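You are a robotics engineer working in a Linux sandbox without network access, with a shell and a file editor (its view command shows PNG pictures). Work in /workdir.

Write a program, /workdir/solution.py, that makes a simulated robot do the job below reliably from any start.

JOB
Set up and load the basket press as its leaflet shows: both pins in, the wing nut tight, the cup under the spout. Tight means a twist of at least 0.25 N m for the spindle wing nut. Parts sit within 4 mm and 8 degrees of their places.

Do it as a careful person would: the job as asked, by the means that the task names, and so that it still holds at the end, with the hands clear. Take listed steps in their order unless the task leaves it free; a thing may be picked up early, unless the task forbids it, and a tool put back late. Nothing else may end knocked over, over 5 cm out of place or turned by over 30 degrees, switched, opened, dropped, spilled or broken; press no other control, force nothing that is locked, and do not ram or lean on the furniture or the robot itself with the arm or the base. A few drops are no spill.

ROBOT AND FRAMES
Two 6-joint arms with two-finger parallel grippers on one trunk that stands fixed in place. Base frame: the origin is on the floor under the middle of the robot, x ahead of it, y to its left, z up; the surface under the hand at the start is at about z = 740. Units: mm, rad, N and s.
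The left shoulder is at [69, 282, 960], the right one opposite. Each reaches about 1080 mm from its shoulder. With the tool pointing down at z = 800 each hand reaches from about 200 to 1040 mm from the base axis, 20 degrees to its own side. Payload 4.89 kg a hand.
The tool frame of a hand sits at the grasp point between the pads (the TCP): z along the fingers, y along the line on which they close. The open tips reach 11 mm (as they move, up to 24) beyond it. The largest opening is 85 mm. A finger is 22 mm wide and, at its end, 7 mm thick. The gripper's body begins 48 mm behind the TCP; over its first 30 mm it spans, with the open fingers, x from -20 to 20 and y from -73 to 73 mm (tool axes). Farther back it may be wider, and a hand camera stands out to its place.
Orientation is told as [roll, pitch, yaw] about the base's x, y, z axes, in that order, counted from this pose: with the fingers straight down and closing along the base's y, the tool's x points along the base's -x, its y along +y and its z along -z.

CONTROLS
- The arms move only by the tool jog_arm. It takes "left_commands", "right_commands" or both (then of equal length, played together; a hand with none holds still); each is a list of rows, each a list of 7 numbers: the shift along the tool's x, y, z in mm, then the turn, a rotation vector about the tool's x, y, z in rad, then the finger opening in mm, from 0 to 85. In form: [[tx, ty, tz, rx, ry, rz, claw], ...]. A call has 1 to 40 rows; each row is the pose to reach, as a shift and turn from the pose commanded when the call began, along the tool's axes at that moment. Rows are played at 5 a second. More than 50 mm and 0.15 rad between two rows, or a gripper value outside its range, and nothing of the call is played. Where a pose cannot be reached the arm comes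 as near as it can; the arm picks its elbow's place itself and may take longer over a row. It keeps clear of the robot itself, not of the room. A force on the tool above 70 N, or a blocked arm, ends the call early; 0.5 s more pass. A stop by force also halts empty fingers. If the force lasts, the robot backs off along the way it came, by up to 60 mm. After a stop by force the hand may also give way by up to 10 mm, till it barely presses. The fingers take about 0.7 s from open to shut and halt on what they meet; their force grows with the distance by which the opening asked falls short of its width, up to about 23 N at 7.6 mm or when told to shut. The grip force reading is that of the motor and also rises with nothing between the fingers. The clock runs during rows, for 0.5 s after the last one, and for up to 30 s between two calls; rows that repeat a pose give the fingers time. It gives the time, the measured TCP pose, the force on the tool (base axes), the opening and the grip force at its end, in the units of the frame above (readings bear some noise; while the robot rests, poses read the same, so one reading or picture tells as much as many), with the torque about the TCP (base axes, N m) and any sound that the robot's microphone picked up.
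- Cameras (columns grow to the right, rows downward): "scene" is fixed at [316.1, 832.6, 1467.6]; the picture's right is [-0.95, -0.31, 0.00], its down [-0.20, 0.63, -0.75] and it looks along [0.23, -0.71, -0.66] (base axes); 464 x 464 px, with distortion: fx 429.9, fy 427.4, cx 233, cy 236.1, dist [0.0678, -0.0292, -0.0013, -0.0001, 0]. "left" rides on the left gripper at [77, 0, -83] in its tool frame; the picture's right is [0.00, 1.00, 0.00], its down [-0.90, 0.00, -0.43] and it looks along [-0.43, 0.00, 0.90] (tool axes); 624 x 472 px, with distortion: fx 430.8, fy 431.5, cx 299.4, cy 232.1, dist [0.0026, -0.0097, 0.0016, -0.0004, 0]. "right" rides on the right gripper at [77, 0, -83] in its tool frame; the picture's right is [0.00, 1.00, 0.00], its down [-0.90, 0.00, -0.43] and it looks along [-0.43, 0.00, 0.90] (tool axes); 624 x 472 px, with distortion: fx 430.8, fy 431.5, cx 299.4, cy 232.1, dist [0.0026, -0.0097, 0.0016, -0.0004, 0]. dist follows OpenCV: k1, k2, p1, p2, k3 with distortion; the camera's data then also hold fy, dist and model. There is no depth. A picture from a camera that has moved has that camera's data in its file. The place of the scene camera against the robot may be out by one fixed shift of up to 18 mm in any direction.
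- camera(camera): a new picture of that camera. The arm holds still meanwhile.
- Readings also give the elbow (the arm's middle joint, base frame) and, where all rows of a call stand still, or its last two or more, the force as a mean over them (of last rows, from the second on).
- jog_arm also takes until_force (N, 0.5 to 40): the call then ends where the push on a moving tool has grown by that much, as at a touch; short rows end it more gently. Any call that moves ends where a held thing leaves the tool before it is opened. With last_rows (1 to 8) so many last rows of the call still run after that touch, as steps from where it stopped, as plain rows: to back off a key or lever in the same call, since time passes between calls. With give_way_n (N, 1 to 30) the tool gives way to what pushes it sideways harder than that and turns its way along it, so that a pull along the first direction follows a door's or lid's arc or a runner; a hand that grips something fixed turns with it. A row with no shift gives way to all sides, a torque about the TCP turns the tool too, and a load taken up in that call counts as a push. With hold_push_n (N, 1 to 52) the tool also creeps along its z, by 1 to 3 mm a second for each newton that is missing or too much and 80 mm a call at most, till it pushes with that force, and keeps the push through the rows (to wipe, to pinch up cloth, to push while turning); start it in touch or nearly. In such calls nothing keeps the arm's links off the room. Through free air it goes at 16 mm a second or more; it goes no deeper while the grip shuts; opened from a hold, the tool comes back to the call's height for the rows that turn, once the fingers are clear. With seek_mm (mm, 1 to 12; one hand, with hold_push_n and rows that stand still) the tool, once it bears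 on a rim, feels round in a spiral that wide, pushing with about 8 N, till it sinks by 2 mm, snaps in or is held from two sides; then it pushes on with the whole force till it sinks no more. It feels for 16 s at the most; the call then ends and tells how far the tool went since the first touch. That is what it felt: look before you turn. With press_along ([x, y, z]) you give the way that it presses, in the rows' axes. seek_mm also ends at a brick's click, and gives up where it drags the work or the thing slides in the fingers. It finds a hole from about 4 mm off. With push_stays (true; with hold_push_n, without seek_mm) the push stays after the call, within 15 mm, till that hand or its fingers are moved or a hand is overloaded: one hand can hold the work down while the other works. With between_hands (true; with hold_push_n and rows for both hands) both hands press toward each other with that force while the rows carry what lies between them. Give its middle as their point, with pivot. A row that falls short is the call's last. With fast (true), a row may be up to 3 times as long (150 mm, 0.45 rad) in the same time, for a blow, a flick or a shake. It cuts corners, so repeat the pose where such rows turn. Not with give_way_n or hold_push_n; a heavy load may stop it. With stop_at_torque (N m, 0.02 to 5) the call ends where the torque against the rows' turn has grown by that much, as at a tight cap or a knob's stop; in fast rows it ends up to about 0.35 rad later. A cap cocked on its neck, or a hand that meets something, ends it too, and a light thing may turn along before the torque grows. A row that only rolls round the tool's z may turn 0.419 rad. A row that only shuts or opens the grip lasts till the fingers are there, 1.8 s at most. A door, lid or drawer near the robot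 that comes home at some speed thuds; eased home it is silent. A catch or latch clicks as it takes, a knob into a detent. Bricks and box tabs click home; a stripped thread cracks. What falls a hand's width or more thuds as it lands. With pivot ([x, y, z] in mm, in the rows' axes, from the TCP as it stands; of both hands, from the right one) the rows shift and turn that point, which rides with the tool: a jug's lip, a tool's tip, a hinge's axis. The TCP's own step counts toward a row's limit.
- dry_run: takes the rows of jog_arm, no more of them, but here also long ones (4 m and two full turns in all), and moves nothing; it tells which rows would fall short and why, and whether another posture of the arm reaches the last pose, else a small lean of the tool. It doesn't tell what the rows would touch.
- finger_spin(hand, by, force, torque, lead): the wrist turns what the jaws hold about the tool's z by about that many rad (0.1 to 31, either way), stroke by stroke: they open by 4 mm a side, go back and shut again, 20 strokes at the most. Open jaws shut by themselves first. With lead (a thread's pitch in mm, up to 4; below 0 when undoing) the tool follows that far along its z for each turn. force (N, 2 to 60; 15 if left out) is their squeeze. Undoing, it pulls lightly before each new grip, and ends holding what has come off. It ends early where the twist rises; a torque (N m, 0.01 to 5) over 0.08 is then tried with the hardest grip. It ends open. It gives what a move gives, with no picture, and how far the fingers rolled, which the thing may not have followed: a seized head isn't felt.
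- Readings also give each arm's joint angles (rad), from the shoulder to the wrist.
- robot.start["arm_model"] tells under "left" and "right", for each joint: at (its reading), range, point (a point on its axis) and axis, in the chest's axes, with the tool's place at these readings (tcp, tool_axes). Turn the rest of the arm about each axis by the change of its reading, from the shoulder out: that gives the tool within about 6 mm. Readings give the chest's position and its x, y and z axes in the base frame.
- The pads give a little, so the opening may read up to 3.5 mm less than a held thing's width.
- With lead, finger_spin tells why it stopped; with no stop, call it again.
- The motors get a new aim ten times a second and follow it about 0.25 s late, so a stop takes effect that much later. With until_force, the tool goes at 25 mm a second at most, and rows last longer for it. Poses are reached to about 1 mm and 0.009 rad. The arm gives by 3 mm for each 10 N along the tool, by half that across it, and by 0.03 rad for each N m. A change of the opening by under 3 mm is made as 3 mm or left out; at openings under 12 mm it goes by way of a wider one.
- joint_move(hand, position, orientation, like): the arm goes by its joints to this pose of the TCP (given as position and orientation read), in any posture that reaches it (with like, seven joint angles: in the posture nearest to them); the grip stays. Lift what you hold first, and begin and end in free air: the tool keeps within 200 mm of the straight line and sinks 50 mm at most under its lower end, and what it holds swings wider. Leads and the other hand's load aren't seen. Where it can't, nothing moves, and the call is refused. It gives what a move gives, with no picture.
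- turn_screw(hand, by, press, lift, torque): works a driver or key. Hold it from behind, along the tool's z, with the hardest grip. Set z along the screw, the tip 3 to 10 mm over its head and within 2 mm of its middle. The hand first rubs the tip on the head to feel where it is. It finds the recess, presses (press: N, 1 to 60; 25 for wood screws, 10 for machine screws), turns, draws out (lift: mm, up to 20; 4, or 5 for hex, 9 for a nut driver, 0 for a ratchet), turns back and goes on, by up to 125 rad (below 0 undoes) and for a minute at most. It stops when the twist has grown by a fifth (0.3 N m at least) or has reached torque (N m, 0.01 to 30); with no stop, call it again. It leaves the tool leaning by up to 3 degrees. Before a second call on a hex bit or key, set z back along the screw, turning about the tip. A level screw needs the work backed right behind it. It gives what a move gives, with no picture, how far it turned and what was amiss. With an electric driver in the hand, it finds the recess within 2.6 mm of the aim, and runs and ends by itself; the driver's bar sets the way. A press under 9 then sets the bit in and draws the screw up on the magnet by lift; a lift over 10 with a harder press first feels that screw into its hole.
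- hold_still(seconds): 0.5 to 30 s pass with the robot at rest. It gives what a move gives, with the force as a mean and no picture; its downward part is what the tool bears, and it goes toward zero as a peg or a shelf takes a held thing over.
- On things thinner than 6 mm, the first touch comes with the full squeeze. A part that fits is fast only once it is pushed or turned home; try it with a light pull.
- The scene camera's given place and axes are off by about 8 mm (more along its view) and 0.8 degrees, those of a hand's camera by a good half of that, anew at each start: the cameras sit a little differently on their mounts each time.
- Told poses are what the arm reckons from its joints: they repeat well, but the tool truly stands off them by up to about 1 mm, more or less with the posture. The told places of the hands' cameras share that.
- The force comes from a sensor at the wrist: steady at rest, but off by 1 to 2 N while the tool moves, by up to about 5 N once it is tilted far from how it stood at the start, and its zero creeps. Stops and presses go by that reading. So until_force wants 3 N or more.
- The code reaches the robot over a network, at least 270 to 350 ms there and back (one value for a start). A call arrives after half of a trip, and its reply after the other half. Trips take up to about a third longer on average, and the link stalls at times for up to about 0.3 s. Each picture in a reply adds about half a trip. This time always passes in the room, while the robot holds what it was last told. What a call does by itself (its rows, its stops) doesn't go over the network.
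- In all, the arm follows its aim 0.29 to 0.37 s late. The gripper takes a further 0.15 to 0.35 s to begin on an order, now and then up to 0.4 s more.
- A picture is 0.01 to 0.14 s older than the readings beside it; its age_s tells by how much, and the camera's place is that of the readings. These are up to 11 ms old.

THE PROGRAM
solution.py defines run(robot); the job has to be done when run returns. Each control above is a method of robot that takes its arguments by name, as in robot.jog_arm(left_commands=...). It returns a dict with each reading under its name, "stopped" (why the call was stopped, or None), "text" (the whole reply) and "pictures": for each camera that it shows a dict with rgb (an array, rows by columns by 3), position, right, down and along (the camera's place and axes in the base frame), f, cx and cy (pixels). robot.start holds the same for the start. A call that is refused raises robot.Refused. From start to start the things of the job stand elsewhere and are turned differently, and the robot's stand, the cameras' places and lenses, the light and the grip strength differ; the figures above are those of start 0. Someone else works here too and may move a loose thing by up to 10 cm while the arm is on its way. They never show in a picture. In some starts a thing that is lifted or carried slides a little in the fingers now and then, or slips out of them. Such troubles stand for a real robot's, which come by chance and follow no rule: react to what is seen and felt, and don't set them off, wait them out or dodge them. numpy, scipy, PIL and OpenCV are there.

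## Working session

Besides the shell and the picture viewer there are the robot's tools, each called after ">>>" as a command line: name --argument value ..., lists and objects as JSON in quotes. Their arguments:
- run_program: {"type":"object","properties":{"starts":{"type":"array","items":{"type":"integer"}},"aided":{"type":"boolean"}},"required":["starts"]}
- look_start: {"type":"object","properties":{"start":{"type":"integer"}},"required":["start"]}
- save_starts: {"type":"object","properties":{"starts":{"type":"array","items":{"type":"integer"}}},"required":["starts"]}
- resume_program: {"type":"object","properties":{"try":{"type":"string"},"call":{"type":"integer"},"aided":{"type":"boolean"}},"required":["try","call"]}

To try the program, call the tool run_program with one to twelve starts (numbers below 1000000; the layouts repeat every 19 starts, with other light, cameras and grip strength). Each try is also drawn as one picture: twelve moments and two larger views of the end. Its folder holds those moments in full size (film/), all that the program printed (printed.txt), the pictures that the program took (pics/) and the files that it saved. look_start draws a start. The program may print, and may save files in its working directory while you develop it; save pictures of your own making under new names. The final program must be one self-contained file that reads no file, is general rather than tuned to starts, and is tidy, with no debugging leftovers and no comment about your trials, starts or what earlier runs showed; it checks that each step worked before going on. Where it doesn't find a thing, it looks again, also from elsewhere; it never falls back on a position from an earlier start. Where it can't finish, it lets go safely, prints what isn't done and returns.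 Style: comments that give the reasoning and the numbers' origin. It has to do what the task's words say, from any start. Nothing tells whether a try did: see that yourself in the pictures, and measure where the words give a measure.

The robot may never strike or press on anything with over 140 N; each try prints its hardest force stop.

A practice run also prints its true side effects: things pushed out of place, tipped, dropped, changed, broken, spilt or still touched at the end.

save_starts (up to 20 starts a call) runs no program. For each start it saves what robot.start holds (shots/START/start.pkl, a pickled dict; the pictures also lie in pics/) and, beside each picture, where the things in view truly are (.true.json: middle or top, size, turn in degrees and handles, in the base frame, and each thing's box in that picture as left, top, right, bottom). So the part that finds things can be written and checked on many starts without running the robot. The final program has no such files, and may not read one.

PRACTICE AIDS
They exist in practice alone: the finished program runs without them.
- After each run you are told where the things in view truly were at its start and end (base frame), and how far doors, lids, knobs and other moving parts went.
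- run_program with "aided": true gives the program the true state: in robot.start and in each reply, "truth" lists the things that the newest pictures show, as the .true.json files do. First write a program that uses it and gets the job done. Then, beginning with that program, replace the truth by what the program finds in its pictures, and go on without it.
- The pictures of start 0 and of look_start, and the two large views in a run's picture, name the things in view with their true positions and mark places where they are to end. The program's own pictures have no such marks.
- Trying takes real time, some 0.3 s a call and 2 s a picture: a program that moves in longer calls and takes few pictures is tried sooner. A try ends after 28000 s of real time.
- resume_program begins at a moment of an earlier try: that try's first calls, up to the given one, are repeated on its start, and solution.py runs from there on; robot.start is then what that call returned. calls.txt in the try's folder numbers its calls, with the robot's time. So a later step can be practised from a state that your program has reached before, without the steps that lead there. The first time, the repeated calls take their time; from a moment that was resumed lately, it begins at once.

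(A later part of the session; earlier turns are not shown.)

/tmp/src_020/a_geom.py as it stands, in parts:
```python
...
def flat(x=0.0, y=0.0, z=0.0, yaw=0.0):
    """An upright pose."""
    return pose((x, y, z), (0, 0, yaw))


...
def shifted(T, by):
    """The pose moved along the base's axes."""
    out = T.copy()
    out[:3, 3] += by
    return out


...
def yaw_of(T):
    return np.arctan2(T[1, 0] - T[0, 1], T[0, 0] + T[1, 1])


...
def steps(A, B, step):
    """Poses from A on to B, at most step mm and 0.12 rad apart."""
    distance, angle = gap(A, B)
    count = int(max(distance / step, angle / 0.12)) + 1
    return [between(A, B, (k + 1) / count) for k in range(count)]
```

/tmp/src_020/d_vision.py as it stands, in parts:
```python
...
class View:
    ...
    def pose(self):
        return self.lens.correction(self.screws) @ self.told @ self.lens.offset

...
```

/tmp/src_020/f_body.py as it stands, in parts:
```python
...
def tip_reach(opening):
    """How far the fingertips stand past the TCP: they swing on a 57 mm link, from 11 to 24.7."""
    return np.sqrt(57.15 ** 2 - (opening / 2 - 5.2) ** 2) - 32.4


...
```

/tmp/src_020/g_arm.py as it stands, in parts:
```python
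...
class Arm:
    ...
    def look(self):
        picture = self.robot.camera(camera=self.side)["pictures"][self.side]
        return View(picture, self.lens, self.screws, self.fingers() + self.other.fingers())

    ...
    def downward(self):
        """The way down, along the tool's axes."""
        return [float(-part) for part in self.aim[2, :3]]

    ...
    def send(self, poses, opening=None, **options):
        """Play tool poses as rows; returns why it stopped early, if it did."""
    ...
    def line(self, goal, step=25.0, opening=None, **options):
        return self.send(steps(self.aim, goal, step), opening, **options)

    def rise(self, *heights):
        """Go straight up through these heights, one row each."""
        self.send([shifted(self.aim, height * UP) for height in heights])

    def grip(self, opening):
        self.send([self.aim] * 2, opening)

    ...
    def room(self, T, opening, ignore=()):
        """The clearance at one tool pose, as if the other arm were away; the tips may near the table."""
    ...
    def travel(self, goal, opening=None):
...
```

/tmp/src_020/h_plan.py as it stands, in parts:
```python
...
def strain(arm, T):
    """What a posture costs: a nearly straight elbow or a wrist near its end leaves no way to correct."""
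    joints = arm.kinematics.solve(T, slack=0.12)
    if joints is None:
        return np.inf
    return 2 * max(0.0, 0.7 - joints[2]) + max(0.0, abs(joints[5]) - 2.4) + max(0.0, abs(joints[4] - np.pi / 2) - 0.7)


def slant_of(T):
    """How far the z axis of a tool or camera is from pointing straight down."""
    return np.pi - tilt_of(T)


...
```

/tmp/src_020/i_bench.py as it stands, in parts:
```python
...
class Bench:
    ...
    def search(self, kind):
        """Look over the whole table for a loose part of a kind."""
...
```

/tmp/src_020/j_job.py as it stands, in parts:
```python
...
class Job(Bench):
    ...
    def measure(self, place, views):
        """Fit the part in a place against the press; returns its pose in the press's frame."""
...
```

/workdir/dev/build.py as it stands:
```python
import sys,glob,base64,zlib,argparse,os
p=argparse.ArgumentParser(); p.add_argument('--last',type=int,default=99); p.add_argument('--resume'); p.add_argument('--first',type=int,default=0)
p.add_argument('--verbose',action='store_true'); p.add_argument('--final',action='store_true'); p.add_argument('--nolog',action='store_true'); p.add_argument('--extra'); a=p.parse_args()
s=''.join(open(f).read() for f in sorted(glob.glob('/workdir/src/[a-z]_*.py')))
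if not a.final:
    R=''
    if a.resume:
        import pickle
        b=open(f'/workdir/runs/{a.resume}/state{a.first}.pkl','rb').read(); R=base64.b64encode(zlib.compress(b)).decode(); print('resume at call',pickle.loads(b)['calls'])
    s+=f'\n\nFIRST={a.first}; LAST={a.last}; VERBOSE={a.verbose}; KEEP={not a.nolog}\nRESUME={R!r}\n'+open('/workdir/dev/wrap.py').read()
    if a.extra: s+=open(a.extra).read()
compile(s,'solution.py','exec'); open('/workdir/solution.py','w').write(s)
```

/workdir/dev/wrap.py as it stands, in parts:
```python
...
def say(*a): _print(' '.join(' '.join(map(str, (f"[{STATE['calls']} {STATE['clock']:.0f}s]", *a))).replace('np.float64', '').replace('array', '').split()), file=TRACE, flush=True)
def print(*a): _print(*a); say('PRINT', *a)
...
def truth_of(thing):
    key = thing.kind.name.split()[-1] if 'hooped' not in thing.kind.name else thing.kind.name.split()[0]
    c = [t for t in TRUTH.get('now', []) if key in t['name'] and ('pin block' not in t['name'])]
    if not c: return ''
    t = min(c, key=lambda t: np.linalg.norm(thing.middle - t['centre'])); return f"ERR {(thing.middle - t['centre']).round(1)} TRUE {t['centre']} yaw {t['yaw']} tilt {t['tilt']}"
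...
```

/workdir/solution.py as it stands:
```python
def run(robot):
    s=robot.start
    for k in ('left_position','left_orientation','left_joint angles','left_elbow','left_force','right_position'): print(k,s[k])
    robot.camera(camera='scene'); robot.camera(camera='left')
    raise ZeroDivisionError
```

```bash
cd /workdir; cat > dev/x_nudge.py <<'EOF'

_real_fill = Job.fill
def x_fill(job, place):
    w = job.world; QUIET[0] = True
    _real_fill(job, place); thing = place.thing
    arm = min(job.arms, key=lambda a: gap(a.tool, thing.pose)[0])
    top = BAG_HEIGHT if place.kind is MASH_BAG else BOARD_HEIGHT
    tests = [(0, 6, (0, 4, 0)), (0, 6, (0, -4, 0)), (0, 12, (0, 4, 0)), (0, 12, (0, -4, 0)), (0, 8, (3, 0, 0)), (0, 8, (-3, 0, 0)), (30, 8, (0, 2, 0.08)), (30, 8, (0, -2, -0.08))]
    for op, push, (dx, dy, da) in tests[::1 if job.places.index(place) == 4 else 2]:
        opts = [thing.pose @ flat(x, 0, top, h) @ TOOL_DOWN @ pose(turn=(0, lean, 0)) @ pose((11 * np.sign(lean), 0, -tip_reach(op))) for x in (26, 30) for h in (0, np.pi) for lean in (0, 0.15, -0.15, 0.3, -0.3)]
        T = max(opts, key=lambda T: min(arm.room(T, op, [thing]), 6) - slant_of(T) - strain(arm, T)); say('room', arm.room(T, op, [thing]), slant_of(T))
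        arm.travel(T @ flat(z=-HOVER - 20), WIDE); a = job.measure(place, [arm.look()]); t0 = truth_of(thing)[-48:]
        arm.grip(op); arm.line(shifted(T, 80 * UP), step=12); arm.line(shifted(T, 12 * UP), step=12); arm.line(shifted(T, -5 * UP), step=3, until_force=4)
        F = thing.pose @ flat(x=25.35); S = arm.aim; E = F @ flat(dx, dy, 0, da) @ inv(F) @ S
        arm.send([S] * 3 + steps(S, E, 0.7) + [E] * 4, hold_push_n=push, press_along=arm.downward()); f = arm.force; got = (inv(F) @ arm.tool @ inv(S) @ F)
        arm.rise(3, 8, 20, 40, 60, 80); arm.travel(T @ flat(z=-HOVER - 20), WIDE); b = job.measure(place, [arm.look()])
        D = inv(a @ flat(x=25.35)) @ b @ flat(x=25.35)
        print(place.name, op, push, (dx, dy, da), 'tool', got[:3, 3], 'moved', D[:2, 3], round(yaw_of(D), 3), 'F', f, t0[-40:], truth_of(thing)[-48:-7])
Job.fill = x_fill
EOF
python dev/build.py --resume 020_start65 --first 4 --last 6 --extra dev/x_nudge.py --nolog
```

```text
resume at call 147
```

>>> resume_program --try "020_start65" --call 147 --aided true

```text
start 65: the program ran to its end; ended at 874 s after 217 calls; force stops 0; side effects: none; picture: runs/023_start65/film.png
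truly, at the start (base frame, mm): black-hooped basket half middle [718.0, 295.0, 776.0], turned -92.0 degrees; silver-hooped basket half middle [567.0, 341.0, 776.0], turned -95.0 degrees; basket pin middle [712.0, -60.0, 747.0], turned 119.0 degrees; mash bag middle [430.0, 347.0, 766.0], turned -137.0 degrees; half-moon board middle [431.0, 238.0, 747.0], turned -9.0 degrees; press block middle [454.0, 41.0, 753.0], turned -10.0 degrees; basket pin middle [759.0, -292.0, 747.0], turned 91.0 degrees; mash bag middle [392.0, 509.0, 766.0], turned -4.0 degrees; half-moon board middle [322.0, -73.0, 747.0], turned 86.0 degrees; press block middle [824.0, -301.0, 753.0], turned 169.0 degrees; thrust plate middle [380.0, 65.0, 751.0], turned -89.0 degrees; must cup middle [643.0, 480.0, 761.0], turned -109.0 degrees; spindle wing nut middle [597.0, -148.0, 752.0], turned 109.0 degrees; pin block middle [715.0, -205.0, 751.0], turned -90.0 degrees; siphon leaflet middle [571.0, -510.0, 873.0], turned 90.0 degrees
truly, at the end (base frame, mm): black-hooped basket half middle [662.0, 110.0, 842.0], turned -90.0 degrees; silver-hooped basket half middle [609.0, 111.0, 842.0], turned 90.0 degrees; basket pin middle [635.0, 187.0, 860.0], turned -33.0 degrees; mash bag middle [664.0, 109.0, 832.0], turned -89.0 degrees; half-moon board middle [431.0, 238.0, 747.0], turned -9.0 degrees; press block middle [454.0, 41.0, 753.0], turned -10.0 degrees; basket pin middle [636.0, 33.0, 860.0], turned -127.0 degrees; mash bag middle [611.0, 109.0, 832.0], turned 89.0 degrees; half-moon board middle [662.0, 113.0, 865.0], turned -89.0 degrees; press block middle [824.0, -301.0, 753.0], turned 169.0 degrees; thrust plate middle [380.0, 65.0, 751.0], turned -89.0 degrees; must cup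 middle [643.0, 480.0, 761.0], turned -109.0 degrees; spindle wing nut middle [597.0, -148.0, 752.0], turned 109.0 degrees; press leaflet middle [870.0, 76.0, 873.0], turned -90.0 degrees; pin block middle [715.0, -205.0, 751.0], turned -90.0 degrees; siphon leaflet middle [571.0, -510.0, 873.0], turned 90.0 degrees
 0.49  1.12 -0.11] moved [0.13 2.05] -0.003 F [ 0.1 -5.4 12.3] E [662.0, 110.0, 832.0] yaw -87.0 tilt 0 1.9] TRUE [662.0, 113.0, 832.0] yaw -86.0
back mash bag 0 12 (0, -4, 0) tool [ 1.55 -1.62 -0.25] moved [ 0.6  -2.64] 0.003 F [-1.4  5.5 12.8] E [662.0, 113.0, 832.0] yaw -86.0 tilt 0 2. ] TRUE [663.0, 110.0, 832.0] yaw -86.0
back mash bag 0 8 (3, 0, 0) tool [ 1.42 -0.29  0.04] moved [ 1.07 -0.19] -0.004 F [-5.5  1.   9.7] E [663.0, 110.0, 832.0] yaw -86.0 tilt 0 2.2] TRUE [664.0, 110.0, 832.0] yaw -87.0
back mash bag 0 8 (-3, 0, 0) tool [ 0.37  0.02 -0.17] moved [-1.45  0.2 ] -0.002 F [ 4.3 -1.2  7.7] E [664.0, 110.0, 832.0] yaw -87.0 tilt 0 2.2] TRUE [662.0, 110.0, 832.0] yaw -87.0
back mash bag 30 8 (0, 2, 0.08) tool [ 1.27  1.07 -0.1 ] moved [-0.11  0.12] 0.002 F [ 2.8 -1.6  7.3] E [662.0, 110.0, 832.0] yaw -87.0 tilt 0 2.1] TRUE [662.0, 110.0, 832.0] yaw -87.0
back mash bag 30 8 (0, -2, -0.08) tool [ 0.7  -1.23 -0.1 ] moved [ 0.95 -0.77] -0.035 F [-0.7  2.1  8.6] E [662.0, 110.0, 832.0] yaw -87.0 tilt 0 2.1] TRUE [663.0, 109.0, 832.0] yaw -89.0
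front mash bag 0 6 (0, 4, 0) tool [-0.71  3.74 -4.16] moved [0.01 0.04] 0.0 F [-8.3  5.6  5.4] UE [611.0, 110.0, 832.0] yaw 89.0 tilt 0  1.5] TRUE [611.0, 110.0, 832.0] yaw 89.0
front mash bag 0 12 (0, 4, 0) tool [-1.76  1.19 -6.49] moved [0.22 0.86] 0.003 F [-6.9 11.   9.7] UE [611.0, 110.0, 832.0] yaw 89.0 tilt 0  1.5] TRUE [611.0, 109.0, 832.0] yaw 89.0
front mash bag 0 8 (3, 0, 0) tool [ 1.52  0.3  -9.3 ] moved [-0.04  0.03] 0.0 F [-2.1  0.2  8.3] UE [611.0, 109.0, 832.0] yaw 89.0 tilt 0  1.7] TRUE [611.0, 109.0, 832.0] yaw 89.0
front mash bag 30 8 (0, 2, 0.08) tool [-0.46  1.72 -0.16] moved [-0.02  0.03] 0.002 F [-0.4  2.2  8.2] UE [611.0, 109.0, 832.0] yaw 89.0 tilt 0  1.8] TRUE [611.0, 109.0, 832.0] yaw 89.0
back board 0 6 (0, 4, 0) tool [-0.89  2.   -0.01] moved [-0.28  1.05] -0.0 F [ 0.3 -3.7  6.1] E [661.0, 111.0, 865.0] yaw -89.0 tilt 0 0.4] TRUE [660.0, 112.0, 865.0] yaw -89.0
back board 0 12 (0, 4, 0) tool [ 0.07  1.7  -0.1 ] moved [0.04 0.03] 0.001 F [ 0.5 -4.9 10.8] E [660.0, 112.0, 865.0] yaw -89.0 tilt 0 0.5] TRUE [661.0, 112.0, 865.0] yaw -89.0
back board 0 8 (3, 0, 0) tool [1.56 0.16 0.21] moved [1.84 0.02] -0.0 F [-3.6  0.6  7.4] E [661.0, 112.0, 865.0] yaw -89.0 tilt 0 0.3] TRUE [662.0, 112.0, 865.0] yaw -89.0
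back board 30 8 (0, 2, 0.08) tool [ 1.05  1.47 -0.1 ] moved [-0.43  0.52] 0.002 F [ 1.  -1.1  8. ] E [662.0, 112.0, 865.0] yaw -89.0 tilt 0 0.7] TRUE [662.0, 113.0, 865.0] yaw -89.0
```

```bash
cd /workdir; grep "room\|stopped\|PRINT back mash bag 0 6" runs/023_start65/trace.txt | cut -c1-200 | sed -n '1,7p;17,30p'
```

```text
[166 470s] room 6.706906318664551 0.0003686808440765965
[172 485s] jog_arm left 6 {'until_force': 4} [666.8 111. 881.9] F [ 0.2 -0.6 0.8] T [ 0.07 -0.02 0. ] op 0.0 26.6 stopped in row 6 (left hand): the force on the tool changed by as much
[176 492s] PRINT back mash bag 0 6 (0, 4, 0) tool [ 0.16 2.09 -0.19] moved [0.3 2.29] -0.001 F [-0.3 -3.4 6.2] E [661.0, 111.0, 832.0] yaw -87.0 tilt 0 1.5] TRUE [661.0, 113.0, 832.0] yaw -87.0
[176 492s] room 6.685347204189343 0.009675668395226822
[182 504s] jog_arm left 6 {'until_force': 4} [666.7 114.8 881.7] F [ 0.1 -0.3 0.9] T [ 0.04 0.03 -0.01] op 0.0 29.5 stopped in row 6 (left hand): the force on the tool changed by as much
[186 512s] PRINT back mash bag 0 6 (0, -4, 0) tool [ 1.29 -3.21 -0.13] moved [ 0.89 -2.75] 0.008 F [0.4 1.1 6.3] E [661.0, 113.0, 832.0] yaw -87.0 tilt 0 1.8] TRUE [662.0, 110.0, 832.0] yaw -87.0
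[186 512s] room 8.279909204067522 0.009794746059558879
[236 610s] room 7.3102498054504395 0.005506750702861218
[242 622s] jog_arm left 6 {'until_force': 4} [663.4 110.4 881.5] F [ 0.2 -0.7 0.9] T [0.1 0.02 0. ] op 29.7 0.0 stopped in row 6 (left hand): the force on the tool changed by as much
[265 670s] room -0.014719009399414062 0.06889256484054229
[271 683s] jog_arm left 6 {'until_force': 4} [610.3 110.7 895.7] F [-0.8 -0.1 0.3] T [0.07 0. 0.01] op 0.0 29.8 stopped in row 2 (left hand): the force on the tool changed by as much
[275 691s] room -0.014719009399414062 0.06749729109031444
[281 703s] jog_arm left 6 {'until_force': 4} [609.4 110.3 888.8] F [-0.9 -0.4 -0.2] T [ 0.04 -0.02 0. ] op 0.0 29.7 stopped in row 5 (left hand): the force on the tool changed by as much
[285 711s] room 0.014693260192871094 0.21611845830189402
[291 723s] jog_arm left 6 {'until_force': 4} [602.6 109.9 892.7] F [-0.3 -0.7 0.3] T [ 0.05 -0.07 -0.02] op 0.0 30.0 stopped in row 4 (left hand): the force on the tool changed by as much
[295 730s] room 6.67083215713501 0.2356522498668432
[301 743s] jog_arm left 6 {'until_force': 4} [617. 108.8 883.4] F [0.1 0.2 1.1] T [-0.01 0.04 -0.01] op 29.7 0.0 stopped in row 6 (left hand): the force on the tool changed by as much
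[324 793s] room 6.757447938677005 0.0005049297110493178
[330 808s] jog_arm left 6 {'until_force': 4} [666.7 111.5 895.7] F [-0.5 -0.4 0.6] T [ 0.03 -0.05 0.01] op 0.0 23.3 stopped in row 6 (left hand): the force on the tool changed by as much
[334 815s] room 6.230901974468811 0.001135011619903814
[340 827s] jog_arm left 6 {'until_force': 4} [666.4 113. 895.7] F [-0.1 -0.9 0.9] T [0.13 0.01 0. ] op 0.0 30.0 stopped in row 6 (left hand): the force on the tool changed by as much
```

```bash
cd /workdir; ls runs/020_start81/fit_18[5]* runs/020_start81/fit_198* runs/020_start81/film; python - <<'EOF'
import cv2,glob,numpy as np,pickle
f=[sorted(glob.glob('/workdir/runs/020_start81/fit_185*bag*'))[0],sorted(glob.glob('/workdir/runs/020_start81/fit_198*bag*'))[0]]
cv2.imwrite('/workdir/view/a.png',np.hstack([cv2.imread(x) for x in f]))
s,L=pickle.load(open('/workdir/runs/020_start81/log.pkl','rb'))
for i in (198,199,200):
    n,k,r=L[i]; print(n,np.round(k['right_commands'][-1],2),r['right_position'],r['right_joint angles'],r['right_elbow'],r['right_force'],r['right_wrist_torque']); print(r.get('text','')[:900])
EOF
```

```text
runs/020_start81/fit_185_089_press.png
runs/020_start81/fit_185_090_bag.png
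runs/020_start81/fit_185_091_bag.png
runs/020_start81/fit_198_098_bag.png
runs/020_start81/fit_198_099_bag.png
runs/020_start81/fit_198_100_press.png

runs/020_start81/film:
00_0s.png
01_67s.png
02_104s.png
03_216s.png
04_302s.png
05_483s.png
06_665s.png
07_959s.png
08_1121s.png
09_1381s.png
10_1616s.png
11_1907s.png
jog_arm [ 0.08 -0.08  0.04 -0.   -0.01 -0.    0.  ] [809.8, -67.1, 939.7] [0.218, 0.822, 0.0, 0.949, 1.826, 1.37, 1.794] [361.9, -346.0, 1249.1] [0.7, 0.2, -0.4] [-0.11, 0.12, 0.04]

jog_arm [-7.22 -0.18 34.9   0.    0.    0.    0.  ] [809.6, -67.2, 914.4] [0.218, 0.84, 0.0, 0.986, 1.878, 1.37, 1.794] [367.0, -345.0, 1244.1] [0.7, 0.3, -0.5] [-0.12, 0.14, 0.05]
clock: 550.0
left_position: [340.6, 602.1, 1136.5]
left_orientation: [-0.008, -0.005, 0.004]
left_force: [-0.3, 0.3, 1.0]
left_wrist_torque: [-0.05, -0.03, -0.01]
left_opening: 85.2
left_grasp_force: 0.1
left_joint angles: [-0.997, -0.447, 0.0, 1.927, 1.475, 1.56, -0.991]
left_elbow: [-34.0, 262.0, 1343.0]
right_position: [809.6, -67.2, 914.4]
right_orientation: [0.009, 0.207, -1.571]
right_force: [0.7, 0.3, -0.5]
right_wrist_torque: [-0.12, 0.14, 0.05]
right_opening: 47.1
right_grasp_force: 22.6
right_joint angles: [0.218, 0.84, 0.0, 0.986, 1.878, 1.37, 1.794]
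right_elbow: [367.0, -345.0, 1244.1]
right joints allow a turn about the tool's z of: [1.222, -4.712]
chest position: [0.1, -0.1, 960.0]
chest axes: [[1.0, 0.0, 0.0], [0.0, 1.0, 0.0], [0.0, 0.0, 1.0]]
hardest press of base, trunk or arm so far: 37 N
stopped in row 11 (right hand): the force on the tool changed by as much as was as
jog_arm [ 0.23  0.47 -1.99  0.    0.    0.    0.  ] [810.3, -68.1, 916.1] [0.216, 0.838, 0.0, 0.983, 1.874, 1.37, 1.794] [367.0, -345.0, 1244.1] [0.6, 0.7, -1.0] [-0.16, 0.1, 0.04]
```

View /workdir/view/a.png

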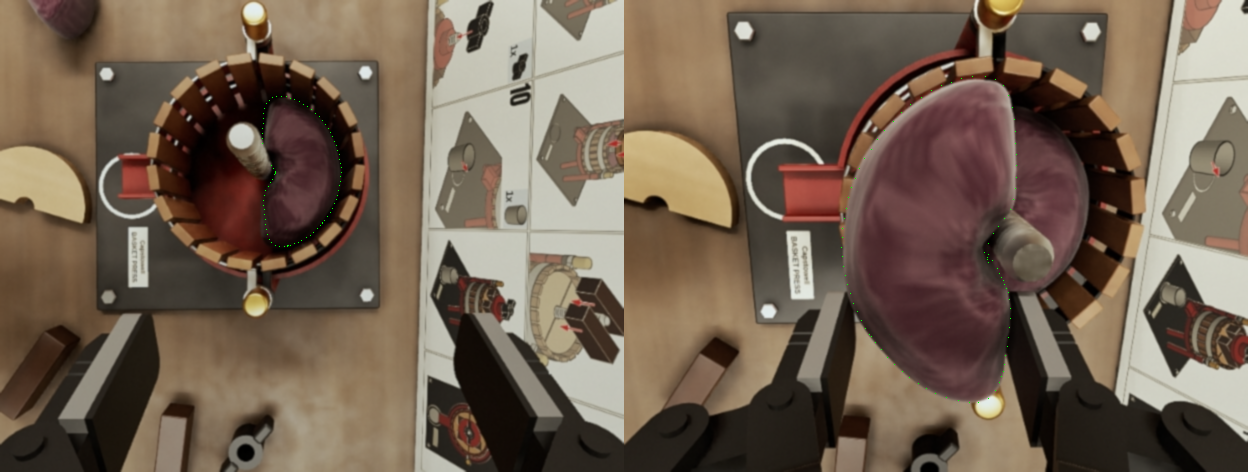

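```bash
cd /workdir; python - <<'EOF'
import cv2,glob,numpy as np,pickle,re
for run in sorted(glob.glob('/workdir/runs/01[5679]*')+glob.glob('/workdir/runs/020*')):
    try: s,L=pickle.load(open(run+'/log.pkl','rb'))
    except Exception as e: continue
    out=[];last=None
    for i,(n,k,r) in enumerate(L):
        m=re.search(r'hardest press[^\n]*',r.get('text',''))
        if m and m[0]!=last: out.append((i,m[0][-6:])); last=m[0]
    print(run[-11:],out)
    if 'start81' in run:
        print([k for k in L[199][2].keys()])
        im=L[184][2]['pictures']['right']['rgb'][70:270,220:380]
        f=cv2.imread(sorted(glob.glob('/workdir/runs/020_start81/fit_185*bag*'))[0])[70:270,220:380]
        cv2.imwrite('/workdir/view/a.png',cv2.resize(np.hstack([np.clip(im[...,::-1]*1.8,0,255).astype(np.uint8),f]),None,fx=3.5,fy=3.5,interpolation=cv2.INTER_CUBIC))
        print([t for t in L[184][2]['truth'] if 'bag' in t['name']])
EOF
grep "fit mash" runs/020_start81/trace.txt | grep "^\[185"
```

```text
015_start19 []
015_start20 []
015_start21 [(46, ': 81 N')]
015_start22 []
015_start23 []
015_start24 []
015_start25 []
015_start26 []
015_start27 []
015_start28 []
015_start29 []
015_start30 []
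016_start38 []
016_start41 []
016_start42 []
016_start45 []
016_start46 []
016_start47 []
016_start48 []
016_start49 []
016_start51 [(130, ' 299 N')]
016_start53 []
016_start54 []
017_start57 []
017_start60 [(58, ': 78 N')]
017_start61 []
017_start64 []
019_start76 []
020_start65 []
020_start67 []
020_start69 []
020_start70 []
020_start71 []
020_start74 []
020_start75 []
020_start77 []
020_start78 []
020_start81 [(124, ': 37 N')]
['stopped', 'text', 'clock', 'left_position', 'left_orientation', 'left_force', 'left_wrist_torque', 'left_opening', 'left_grasp_force', 'left_joint angles', 'left_elbow', 'right_position', 'right_orientation', 'right_force', 'right_wrist_torque', 'right_opening', 'right_grasp_force', 'right_joint angles', 'right_elbow', "right joints allow a turn about the tool's z of", 'chest position', 'chest axes', 'hardest press of base, trunk or arm so far', 'stopped in row 11 (right hand)', 'truth', 'pictures']
[{'name': 'mash bag', 'centre': [662.0, 130.0, 766.0], 'size': [100.0, 49.0, 52.0], 'yaw': -62.0, 'tilt': 0, 'foot_top_z': [740.0, 792.0]}, {'name': 'mash bag', 'centre': [860.0, -44.0, 832.0], 'size': [100.0, 49.0, 52.0], 'yaw': -94.0, 'tilt': 0, 'foot_top_z': [806.0, 858.0]}]
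020_start82 []
[185 511s] fit mash bag 1v sup 0.62 moved [-0.79 -1.85 -0.13] [ 0. -0.03 0.7 ]
[185 511s] fit mash bag 1v sup 0.65 moved [-0.49 -3.01 -0.68] [-0.09 -0.94 -1.69]
```

View /workdir/view/a.png

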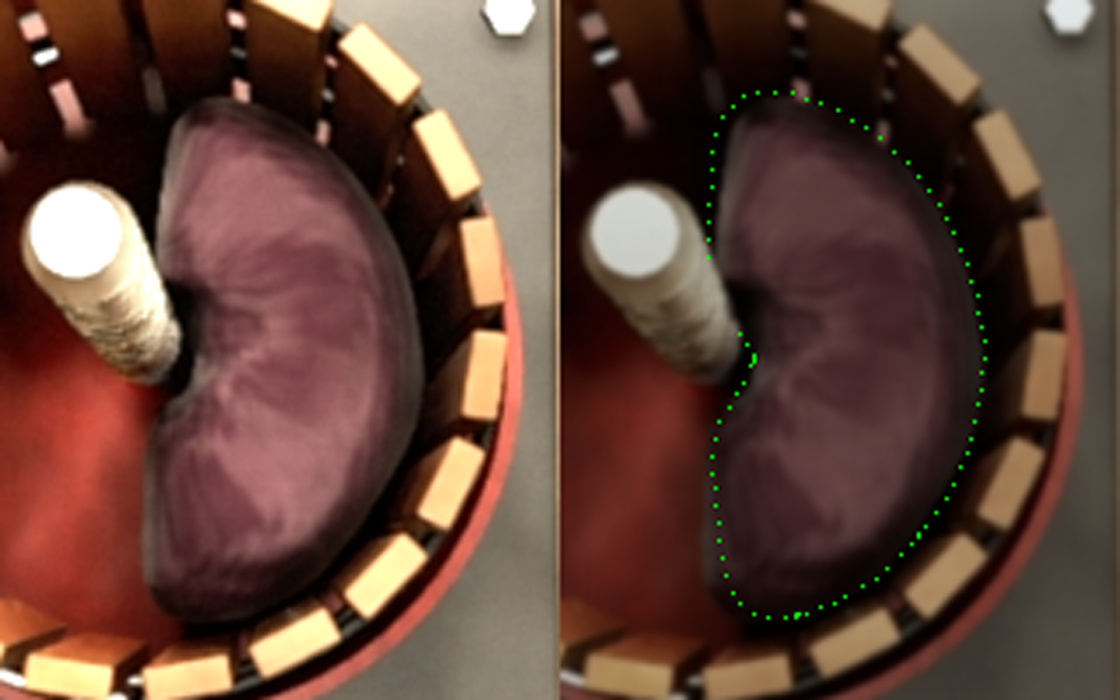

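```bash
cd /workdir; python - <<'EOF'
import pickle,numpy as np
s,L=pickle.load(open('/workdir/runs/020_start81/log.pkl','rb'))
K='hardest press of base, trunk or arm so far'
i=next(i for i,l in enumerate(L) if K in l[2])
for j in range(i-3,i+5):
    n,k,r=L[j]; side='left' if 'left_commands' in k else 'right'
    print(j+1,n,side,len(k.get(side+'_commands',[])),r[side+'_position'],r[side+'_joint angles'],r.get(K),(r['stopped'] or '')[:60],[ (t['centre'],t['yaw']) for t in r.get('truth') or [] if 'siphon' in t['name']])
EOF
grep -v "\] fit\|\] find" runs/020_start81/trace.txt | cut -c1-200 | sed -n '/===== 3/,/===== 4/p' | head -24; grep "survey" runs/020_start81/trace.txt; cat dev/t11.py | head -40; cat dev/L.py
```

```text
115 jog_arm right 9 [919.4, -470.0, 853.5] [-0.255, 1.166, 0.0, 0.461, 1.473, 1.429, -2.419] None  [([771.0, -660.0, 873.0], 90.0)]
[112 318s] ===== 3 second pin real 527s
[112 318s] choose second pin: move_over at [ 925. -478. 747.] right w14 cost 0.62 lean 12 G [-22.47 0. 19.26] [ 0. 78. -0.] (1.7s)
[116 329s] see_again [ 924.93 -478.49 747.85] ERR [-0.1 -0.5 0.8] TRUE [925.0, -478.0, 747.0] yaw -149.0 tilt 90 (0.1s)
[121 339s] see_hold [ 924.59 -479.11 836.24] slide [ 0.84 -0.1 1.7 ] [ 0.05 -0.12 1.85] ERR [-0.4 -1.1 0.2] TRUE [925.0, -478.0, 836.0] yaw -149.0 tilt 90 (0.1s)
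[121 339s] take opening 13.6 squeeze 23.0 force [ 0.9 0.4 -0.6] (0.3s)
[123 346s] see_hold [530.13 19.98 822.58] slide [ 1.7 -0.06 2.21] [-0.02 -0.94 2.38] ERR [ 0.1 -0. -0.4] TRUE [530.0, 20.0, 823.0] yaw 89.0 tilt 89 (0.1s)
[125 353s] jog_arm right 9 {'until_force': 4} [558.2 21.2 772.2] F [0.9 0.8 0.8] T [-0.08 0.14 -0.02] op 13.6 23.0 stopped in row 9 (right hand): the force on the tool changed by as muc
[125 353s] touch_down -0.85 force [0.9 0.8 0.8] (0.0s)
[127 356s] choose second pin: bring at [530. 20. 747.] left w14 cost 0.18 lean 20 G [-21.49 0. 14.33] [147.45 0. 103.24] (0.9s)
[132 374s] PRINT second pin: the pin is not where it had been
[138 389s] see_again [662.7 129.51 766.25] ERR [ 0.7 -0.5 0.2] TRUE [662.0, 130.0, 766.0] yaw -62.0 tilt 0 (0.1s)
[138 389s] see_again [638.14 -33.49 747.23] ERR [ 0.1 -0.5 0.2] TRUE [638.0, -33.0, 747.0] yaw -17.0 tilt 0 (0.1s)
[144 406s] examine pin [581.99 21. 747.13] missing 0 last [589.25 21.31 747.13] [-0.51 90. 0.51] ERR [-0.1 -0.8 0.1] TRUE [582.0, 22.0, 747.0] yaw 90.0 tilt 90 (1.0s)
[144 406s] review [530. 20. 747.13] (3.3s)
[144 406s] choose second pin: bring at [582. 21. 747.] left w14 cost 0.33 lean 27 G [-21.52 0. 16.07] [153.48 0. 94.05] (0.8s)
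[148 414s] see_again [581.92 21.66 747.31] ERR [-0.1 -0.3 0.3] TRUE [582.0, 22.0, 747.0] yaw 90.0 tilt 90 (0.1s)
[153 424s] see_hold [581.83 21.97 837.38] slide [ 0.14 -0.56 0.68] [ 0.19 -0.89 0.03] ERR [-0.2 -0. 0.4] TRUE [582.0, 22.0, 837.0] yaw 90.0 tilt 90 (0.1s)
[153 424s] take opening 13.6 squeeze 22.8 force [-0.2 1. -0.9] (0.3s)
[156 436s] see_hold [834.18 36.21 978.34] slide [-0.95 -0.55 -0.09] [ 0.19 -0.78 -0.09] ERR [0.2 0.2 0.3] TRUE [834.0, 36.0, 978.0] yaw 1.0 tilt 1 (0.1s)
[156 436s] measure black-hooped half [-0.51 -0.27 -0.27] [-0.07 -0.08 1.01] err 0.7mm 1.0deg ERR [ 0.2 -0.7 -0.7] TRUE [860.0, -40.0, 842.0] yaw -89.0 tilt 0 (0.3s)
[156 436s] measure silver-hooped half [ 0.64 0.01 -0.05] [ 0.05 -0.08 0.37] err 0.6mm 0.4deg ERR [-0. -1. -0.5] TRUE [808.0, -40.0, 842.0] yaw 90.0 tilt 0 (0.3s)
[159 443s] see_hold [835.18 35.47 897. ] slide [-1.3 -0.78 -0.31] [ 0.2 -0.59 -0.3 ] ERR [0.2 0.5 0. ] TRUE [835.0, 35.0, 897.0] yaw 1.0 tilt 1 (0.1s)
[159 443s] measure black-hooped half [-0.59 -0.34 -0.32] [-0.14 -0.02 0.96] err 0.7mm 1.0deg ERR [ 0.1 -0.7 -0.8] TRUE [860.0, -40.0, 842.0] yaw -89.0 tilt 0 (0.3s)
[159 443s] measure silver-hooped half [ 0.7 -0.03 -0.04] [ 0.11 -0.05 0.35] err 0.7mm 0.4deg ERR [-0.1 -0.9 -0.5] TRUE [808.0, -40.0, 842.0] yaw 90.0 tilt 0 (0.3s)
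[48 136s] survey [(([1062., -83., 873.]), -2), (([ 771., -661., 873.]), 180), (([1075., 748., 872.]), -1)] (65.7s)
_s=open("/workdir/dev/t10.py").read(); exec(_s[:_s.rindex("if __na"+"me__")])
def stage(n,k):
    j=make_job(n); P=j.world.press.pose
    for pl in j.places[:k]:
        t=[t for t in j.world.things if t.kind is pl.kind and not t.place][0]; t.place=pl; pl.thing=t; t.pose=P@pl.pose
    return j
def parts(arm,T,opening,ignore=()):
    q=arm.kinematics.solve(T,0.12)
    if q is None: return 'noIK'
    h=moved(T,gripper_balls(round(opening))); w,tb,l=arm.kinematics.balls(q); b=h[h[:,3]>8]; W=arm.world
    return dict(tab=h[:,2].min()-740,self=ball_gap(b,l),hand=W.clearance(b,ignore),wrist=W.clearance(w,ignore),links=W.clearance(l,ignore),fing=W.clearance(h[h[:,3]<=8],ignore),tube=W.clearance(tb,ignore))
if __name__=='__main__':
  for n,k,c in ((1,2,(751,-79)),(17,2,(741,-26)),(6,2,(680,-109)),(14,2,(548,-293)),(18,2,(685,-320)),(5,2,(925,-478)),(12,11,(944,-166)),(2,6,(1047,39)),(2,6,(979,-188))):
    j=stage(n,k); t=min((t for t in j.world.things if t.kind and not t.place),key=lambda t:np.hypot(*(t.middle[:2]-c))); t0=time.time()
    G=spare_grasps(t,740)+GRASPS[t.kind]
    R=sorted(((g.cost+taking_cost(a,t,g),i,a.side) for a in j.arms for i,g in enumerate(G)))
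    print(n,t.kind.name,len(G),'feasible',sum(r[0]<np.inf for r in R),[(round(r[0],1),G[r[1]].width,G[r[1]].opening,r[2],round(np.degrees(slant_of(t.pose@G[r[1]].tool)))) for r in R[:3]],round(time.time()-t0))
    if R[0][0]==np.inf:
        B=sorted(((a.room(t.pose@g.tool,g.opening),i,a.side,a) for a in j.arms for i,g in enumerate(G)),key=lambda x:-x[0])
        for b in B[:3]:
            g=G[b[1]]; T=t.pose@g.tool; print('   ',b[:3],g.width,round(np.degrees(slant_of(T))),parts(b[3],T,g.opening),[round(b[3].room(U,o,(t,)),1) for U,o in ((T@flat(z=-55),g.opening),(T@flat(z=-85),85),(shifted(T,100*UP),g.width))])
# load the sources into one namespace, plus helpers for offline work
import pickle,glob,json,sys,time,os
for _f in sorted(glob.glob('/workdir/src/[a-z]_*.py')): exec(compile(open(_f).read(),_f,'exec'))
np.set_printoptions(precision=2,suppress=True,linewidth=170)
Z66=np.zeros((6,6))
def load_survey(n):
    L=pickle.load(open(f'/workdir/dev/surv/{n}.pkl','rb'))
    lens={s:Lens() for s in('left','right','scene')}
    views=[View(l['pic'],lens[l['side']],Z66,[(FINGER,l['tool']@T) for T in finger_poses(85)] if 'tool' in l else []) for l in L]
    truth={}
    for f in glob.glob(f'/workdir/shots/{n}/pics/*.true.json'):
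        for t in json.load(open(f))['things']: truth[(t['name'],tuple(t['centre']))]=t
    for l in L:
        for t in l['truth'] or []: truth[(t['name'],tuple(t['centre']))]=t
    return views,lens,list(truth.values())
def draw(view,items,scale=1):
    im=cv2.resize(np.clip(view.image,0,255).astype(np.uint8)[...,::-1],None,fx=scale,fy=scale,interpolation=cv2.INTER_CUBIC).copy()
    for shape,T in items:
        idx=shape.seen_from(apply(inv(T),view.eye))
        for p in view.project(apply(T,shape.points[idx])):
            if abs(p).max()<5000: cv2.circle(im,tuple(np.rint((p+.5)*scale-.5).astype(int).tolist()),0 if scale<2 else 1,(0,255,0),-1)
    return im
def tile(ims,cols,out='/workdir/view/a.png',scale=1):
    h=max(i.shape[0] for i in ims); w=max(i.shape[1] for i in ims)
    M=np.zeros((-(-len(ims)//cols)*h,cols*w,3),np.uint8)
    for k,i in enumerate(ims): r,c=divmod(k,cols); M[r*h:r*h+i.shape[0],c*w:c*w+i.shape[1]]=i
    if scale!=1: M=cv2.resize(M,None,fx=scale,fy=scale,interpolation=cv2.INTER_AREA)
    cv2.imwrite(out,M)
def calibrated_survey(n):
    views,lens,truth=load_survey(n)
    P,offs=pickle.load(open('/workdir/dev/surv/cal.pkl','rb'))[n]
    for k in lens: lens[k].offset=offs[k]
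    return views,lens,truth,P
def true_pose(t):
    x,y,z=t['centre']; a=np.radians(t['yaw']); n=t['name']
    if 'half' in n and 'board' not in n: return flat(x,y,740,a+np.pi/2)@flat(-26)
    if 'bag' in n: return flat(x,y,740,a+np.pi/2)@flat(-25.5)
    if 'board' in n: return flat(x,y,740,a+np.pi/2)@flat(-25.5)
    if n=='press block': return flat(x,y,740,a-np.pi/2)
    if n=='basket pin': return flat(x,y,z,a-np.pi/2)@pose(turn=(0,np.pi/2,0))@flat(z=7)
    return flat(x,y,740,a)
class _R: pass
def run_views(name,fresh=False):
    """Every picture of a run as a View (with .call .truth .side .tool .opening), the arms, and the press pose."""
    s,L=pickle.load(open(f'/workdir/runs/{name}/log.pkl','rb')); r=_R(); r.start=s; w=World(740.)
    arms={k:Arm(r,k,w) for k in('left','right')}; arms['left'].other,arms['right'].other=arms['right'],arms['left']
    out=[]
    for i,(n,k,rep) in enumerate(L):
        if n=='camera':
            a=arms[k['camera']]; v=View(rep['pictures'][a.side],a.lens,a.screws,a.fingers()+a.other.fingers())
            v.call,v.truth,v.side,v.told_tool,v.opening=i+1,rep.get('truth'),a.side,a.told,a.opening; out.append(v)
        elif rep:
            for a in arms.values(): a.note(rep)
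    f=f'/workdir/runs/{name}/cal.pkl'
    if fresh or not os.path.exists(f):
        V=out[:22]; learn_wood(V[:12],740); P=Chart(V[:12],*AREA,740).matches(THE_PRESS,THE_PRESS.rests[0])[0]; P=fit(PRESS,P,V[:12],(5,5,0.01,1e-5,1e-5,0.04))[0]
        P,s1=calibrate(P,V[:12],(6,3,1.5)); P,s2=calibrate(P,V,(4,2,1,0)); pickle.dump((P,s1,s2,[vars(a.lens) for a in arms.values()]),open(f,'wb'))
    P,s1,s2,ls=pickle.load(open(f,'rb'))
    for a,l in zip(arms.values(),ls): vars(a.lens).update(l)
    for v in out: v.tool=v.lens.correction(v.screws)@v.told_tool
    return out,arms,P,(s1,s2)Traceback (most recent call last):
  File "<stdin>", line 7, in <module>
KeyError: 'right_position'
```

```bash
cd /workdir; ls; wc -l src/*; ls runs | tail -30
```

```text
dev
pics
runs
shots
solution.py
src
start0
trace.txt
view
    98 src/a_geom.py
   145 src/b_shape.py
    67 src/c_kit.py
   247 src/d_vision.py
   246 src/e_find.py
   128 src/f_body.py
   290 src/g_arm.py
   357 src/h_plan.py
   197 src/i_bench.py
   448 src/j_job.py
  2223 total
017_start60
017_start61
017_start64
018_start65
018_start67
018_start69
018_start70
018_start71
018_start74
018_start75
018_start76
018_start77
018_start78
018_start81
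018_start82
019_start76
020_start65
020_start67
020_start69
020_start70
020_start71
020_start74
020_start75
020_start77
020_start78
020_start81
020_start82
021_start65
022_start65
023_start65
```

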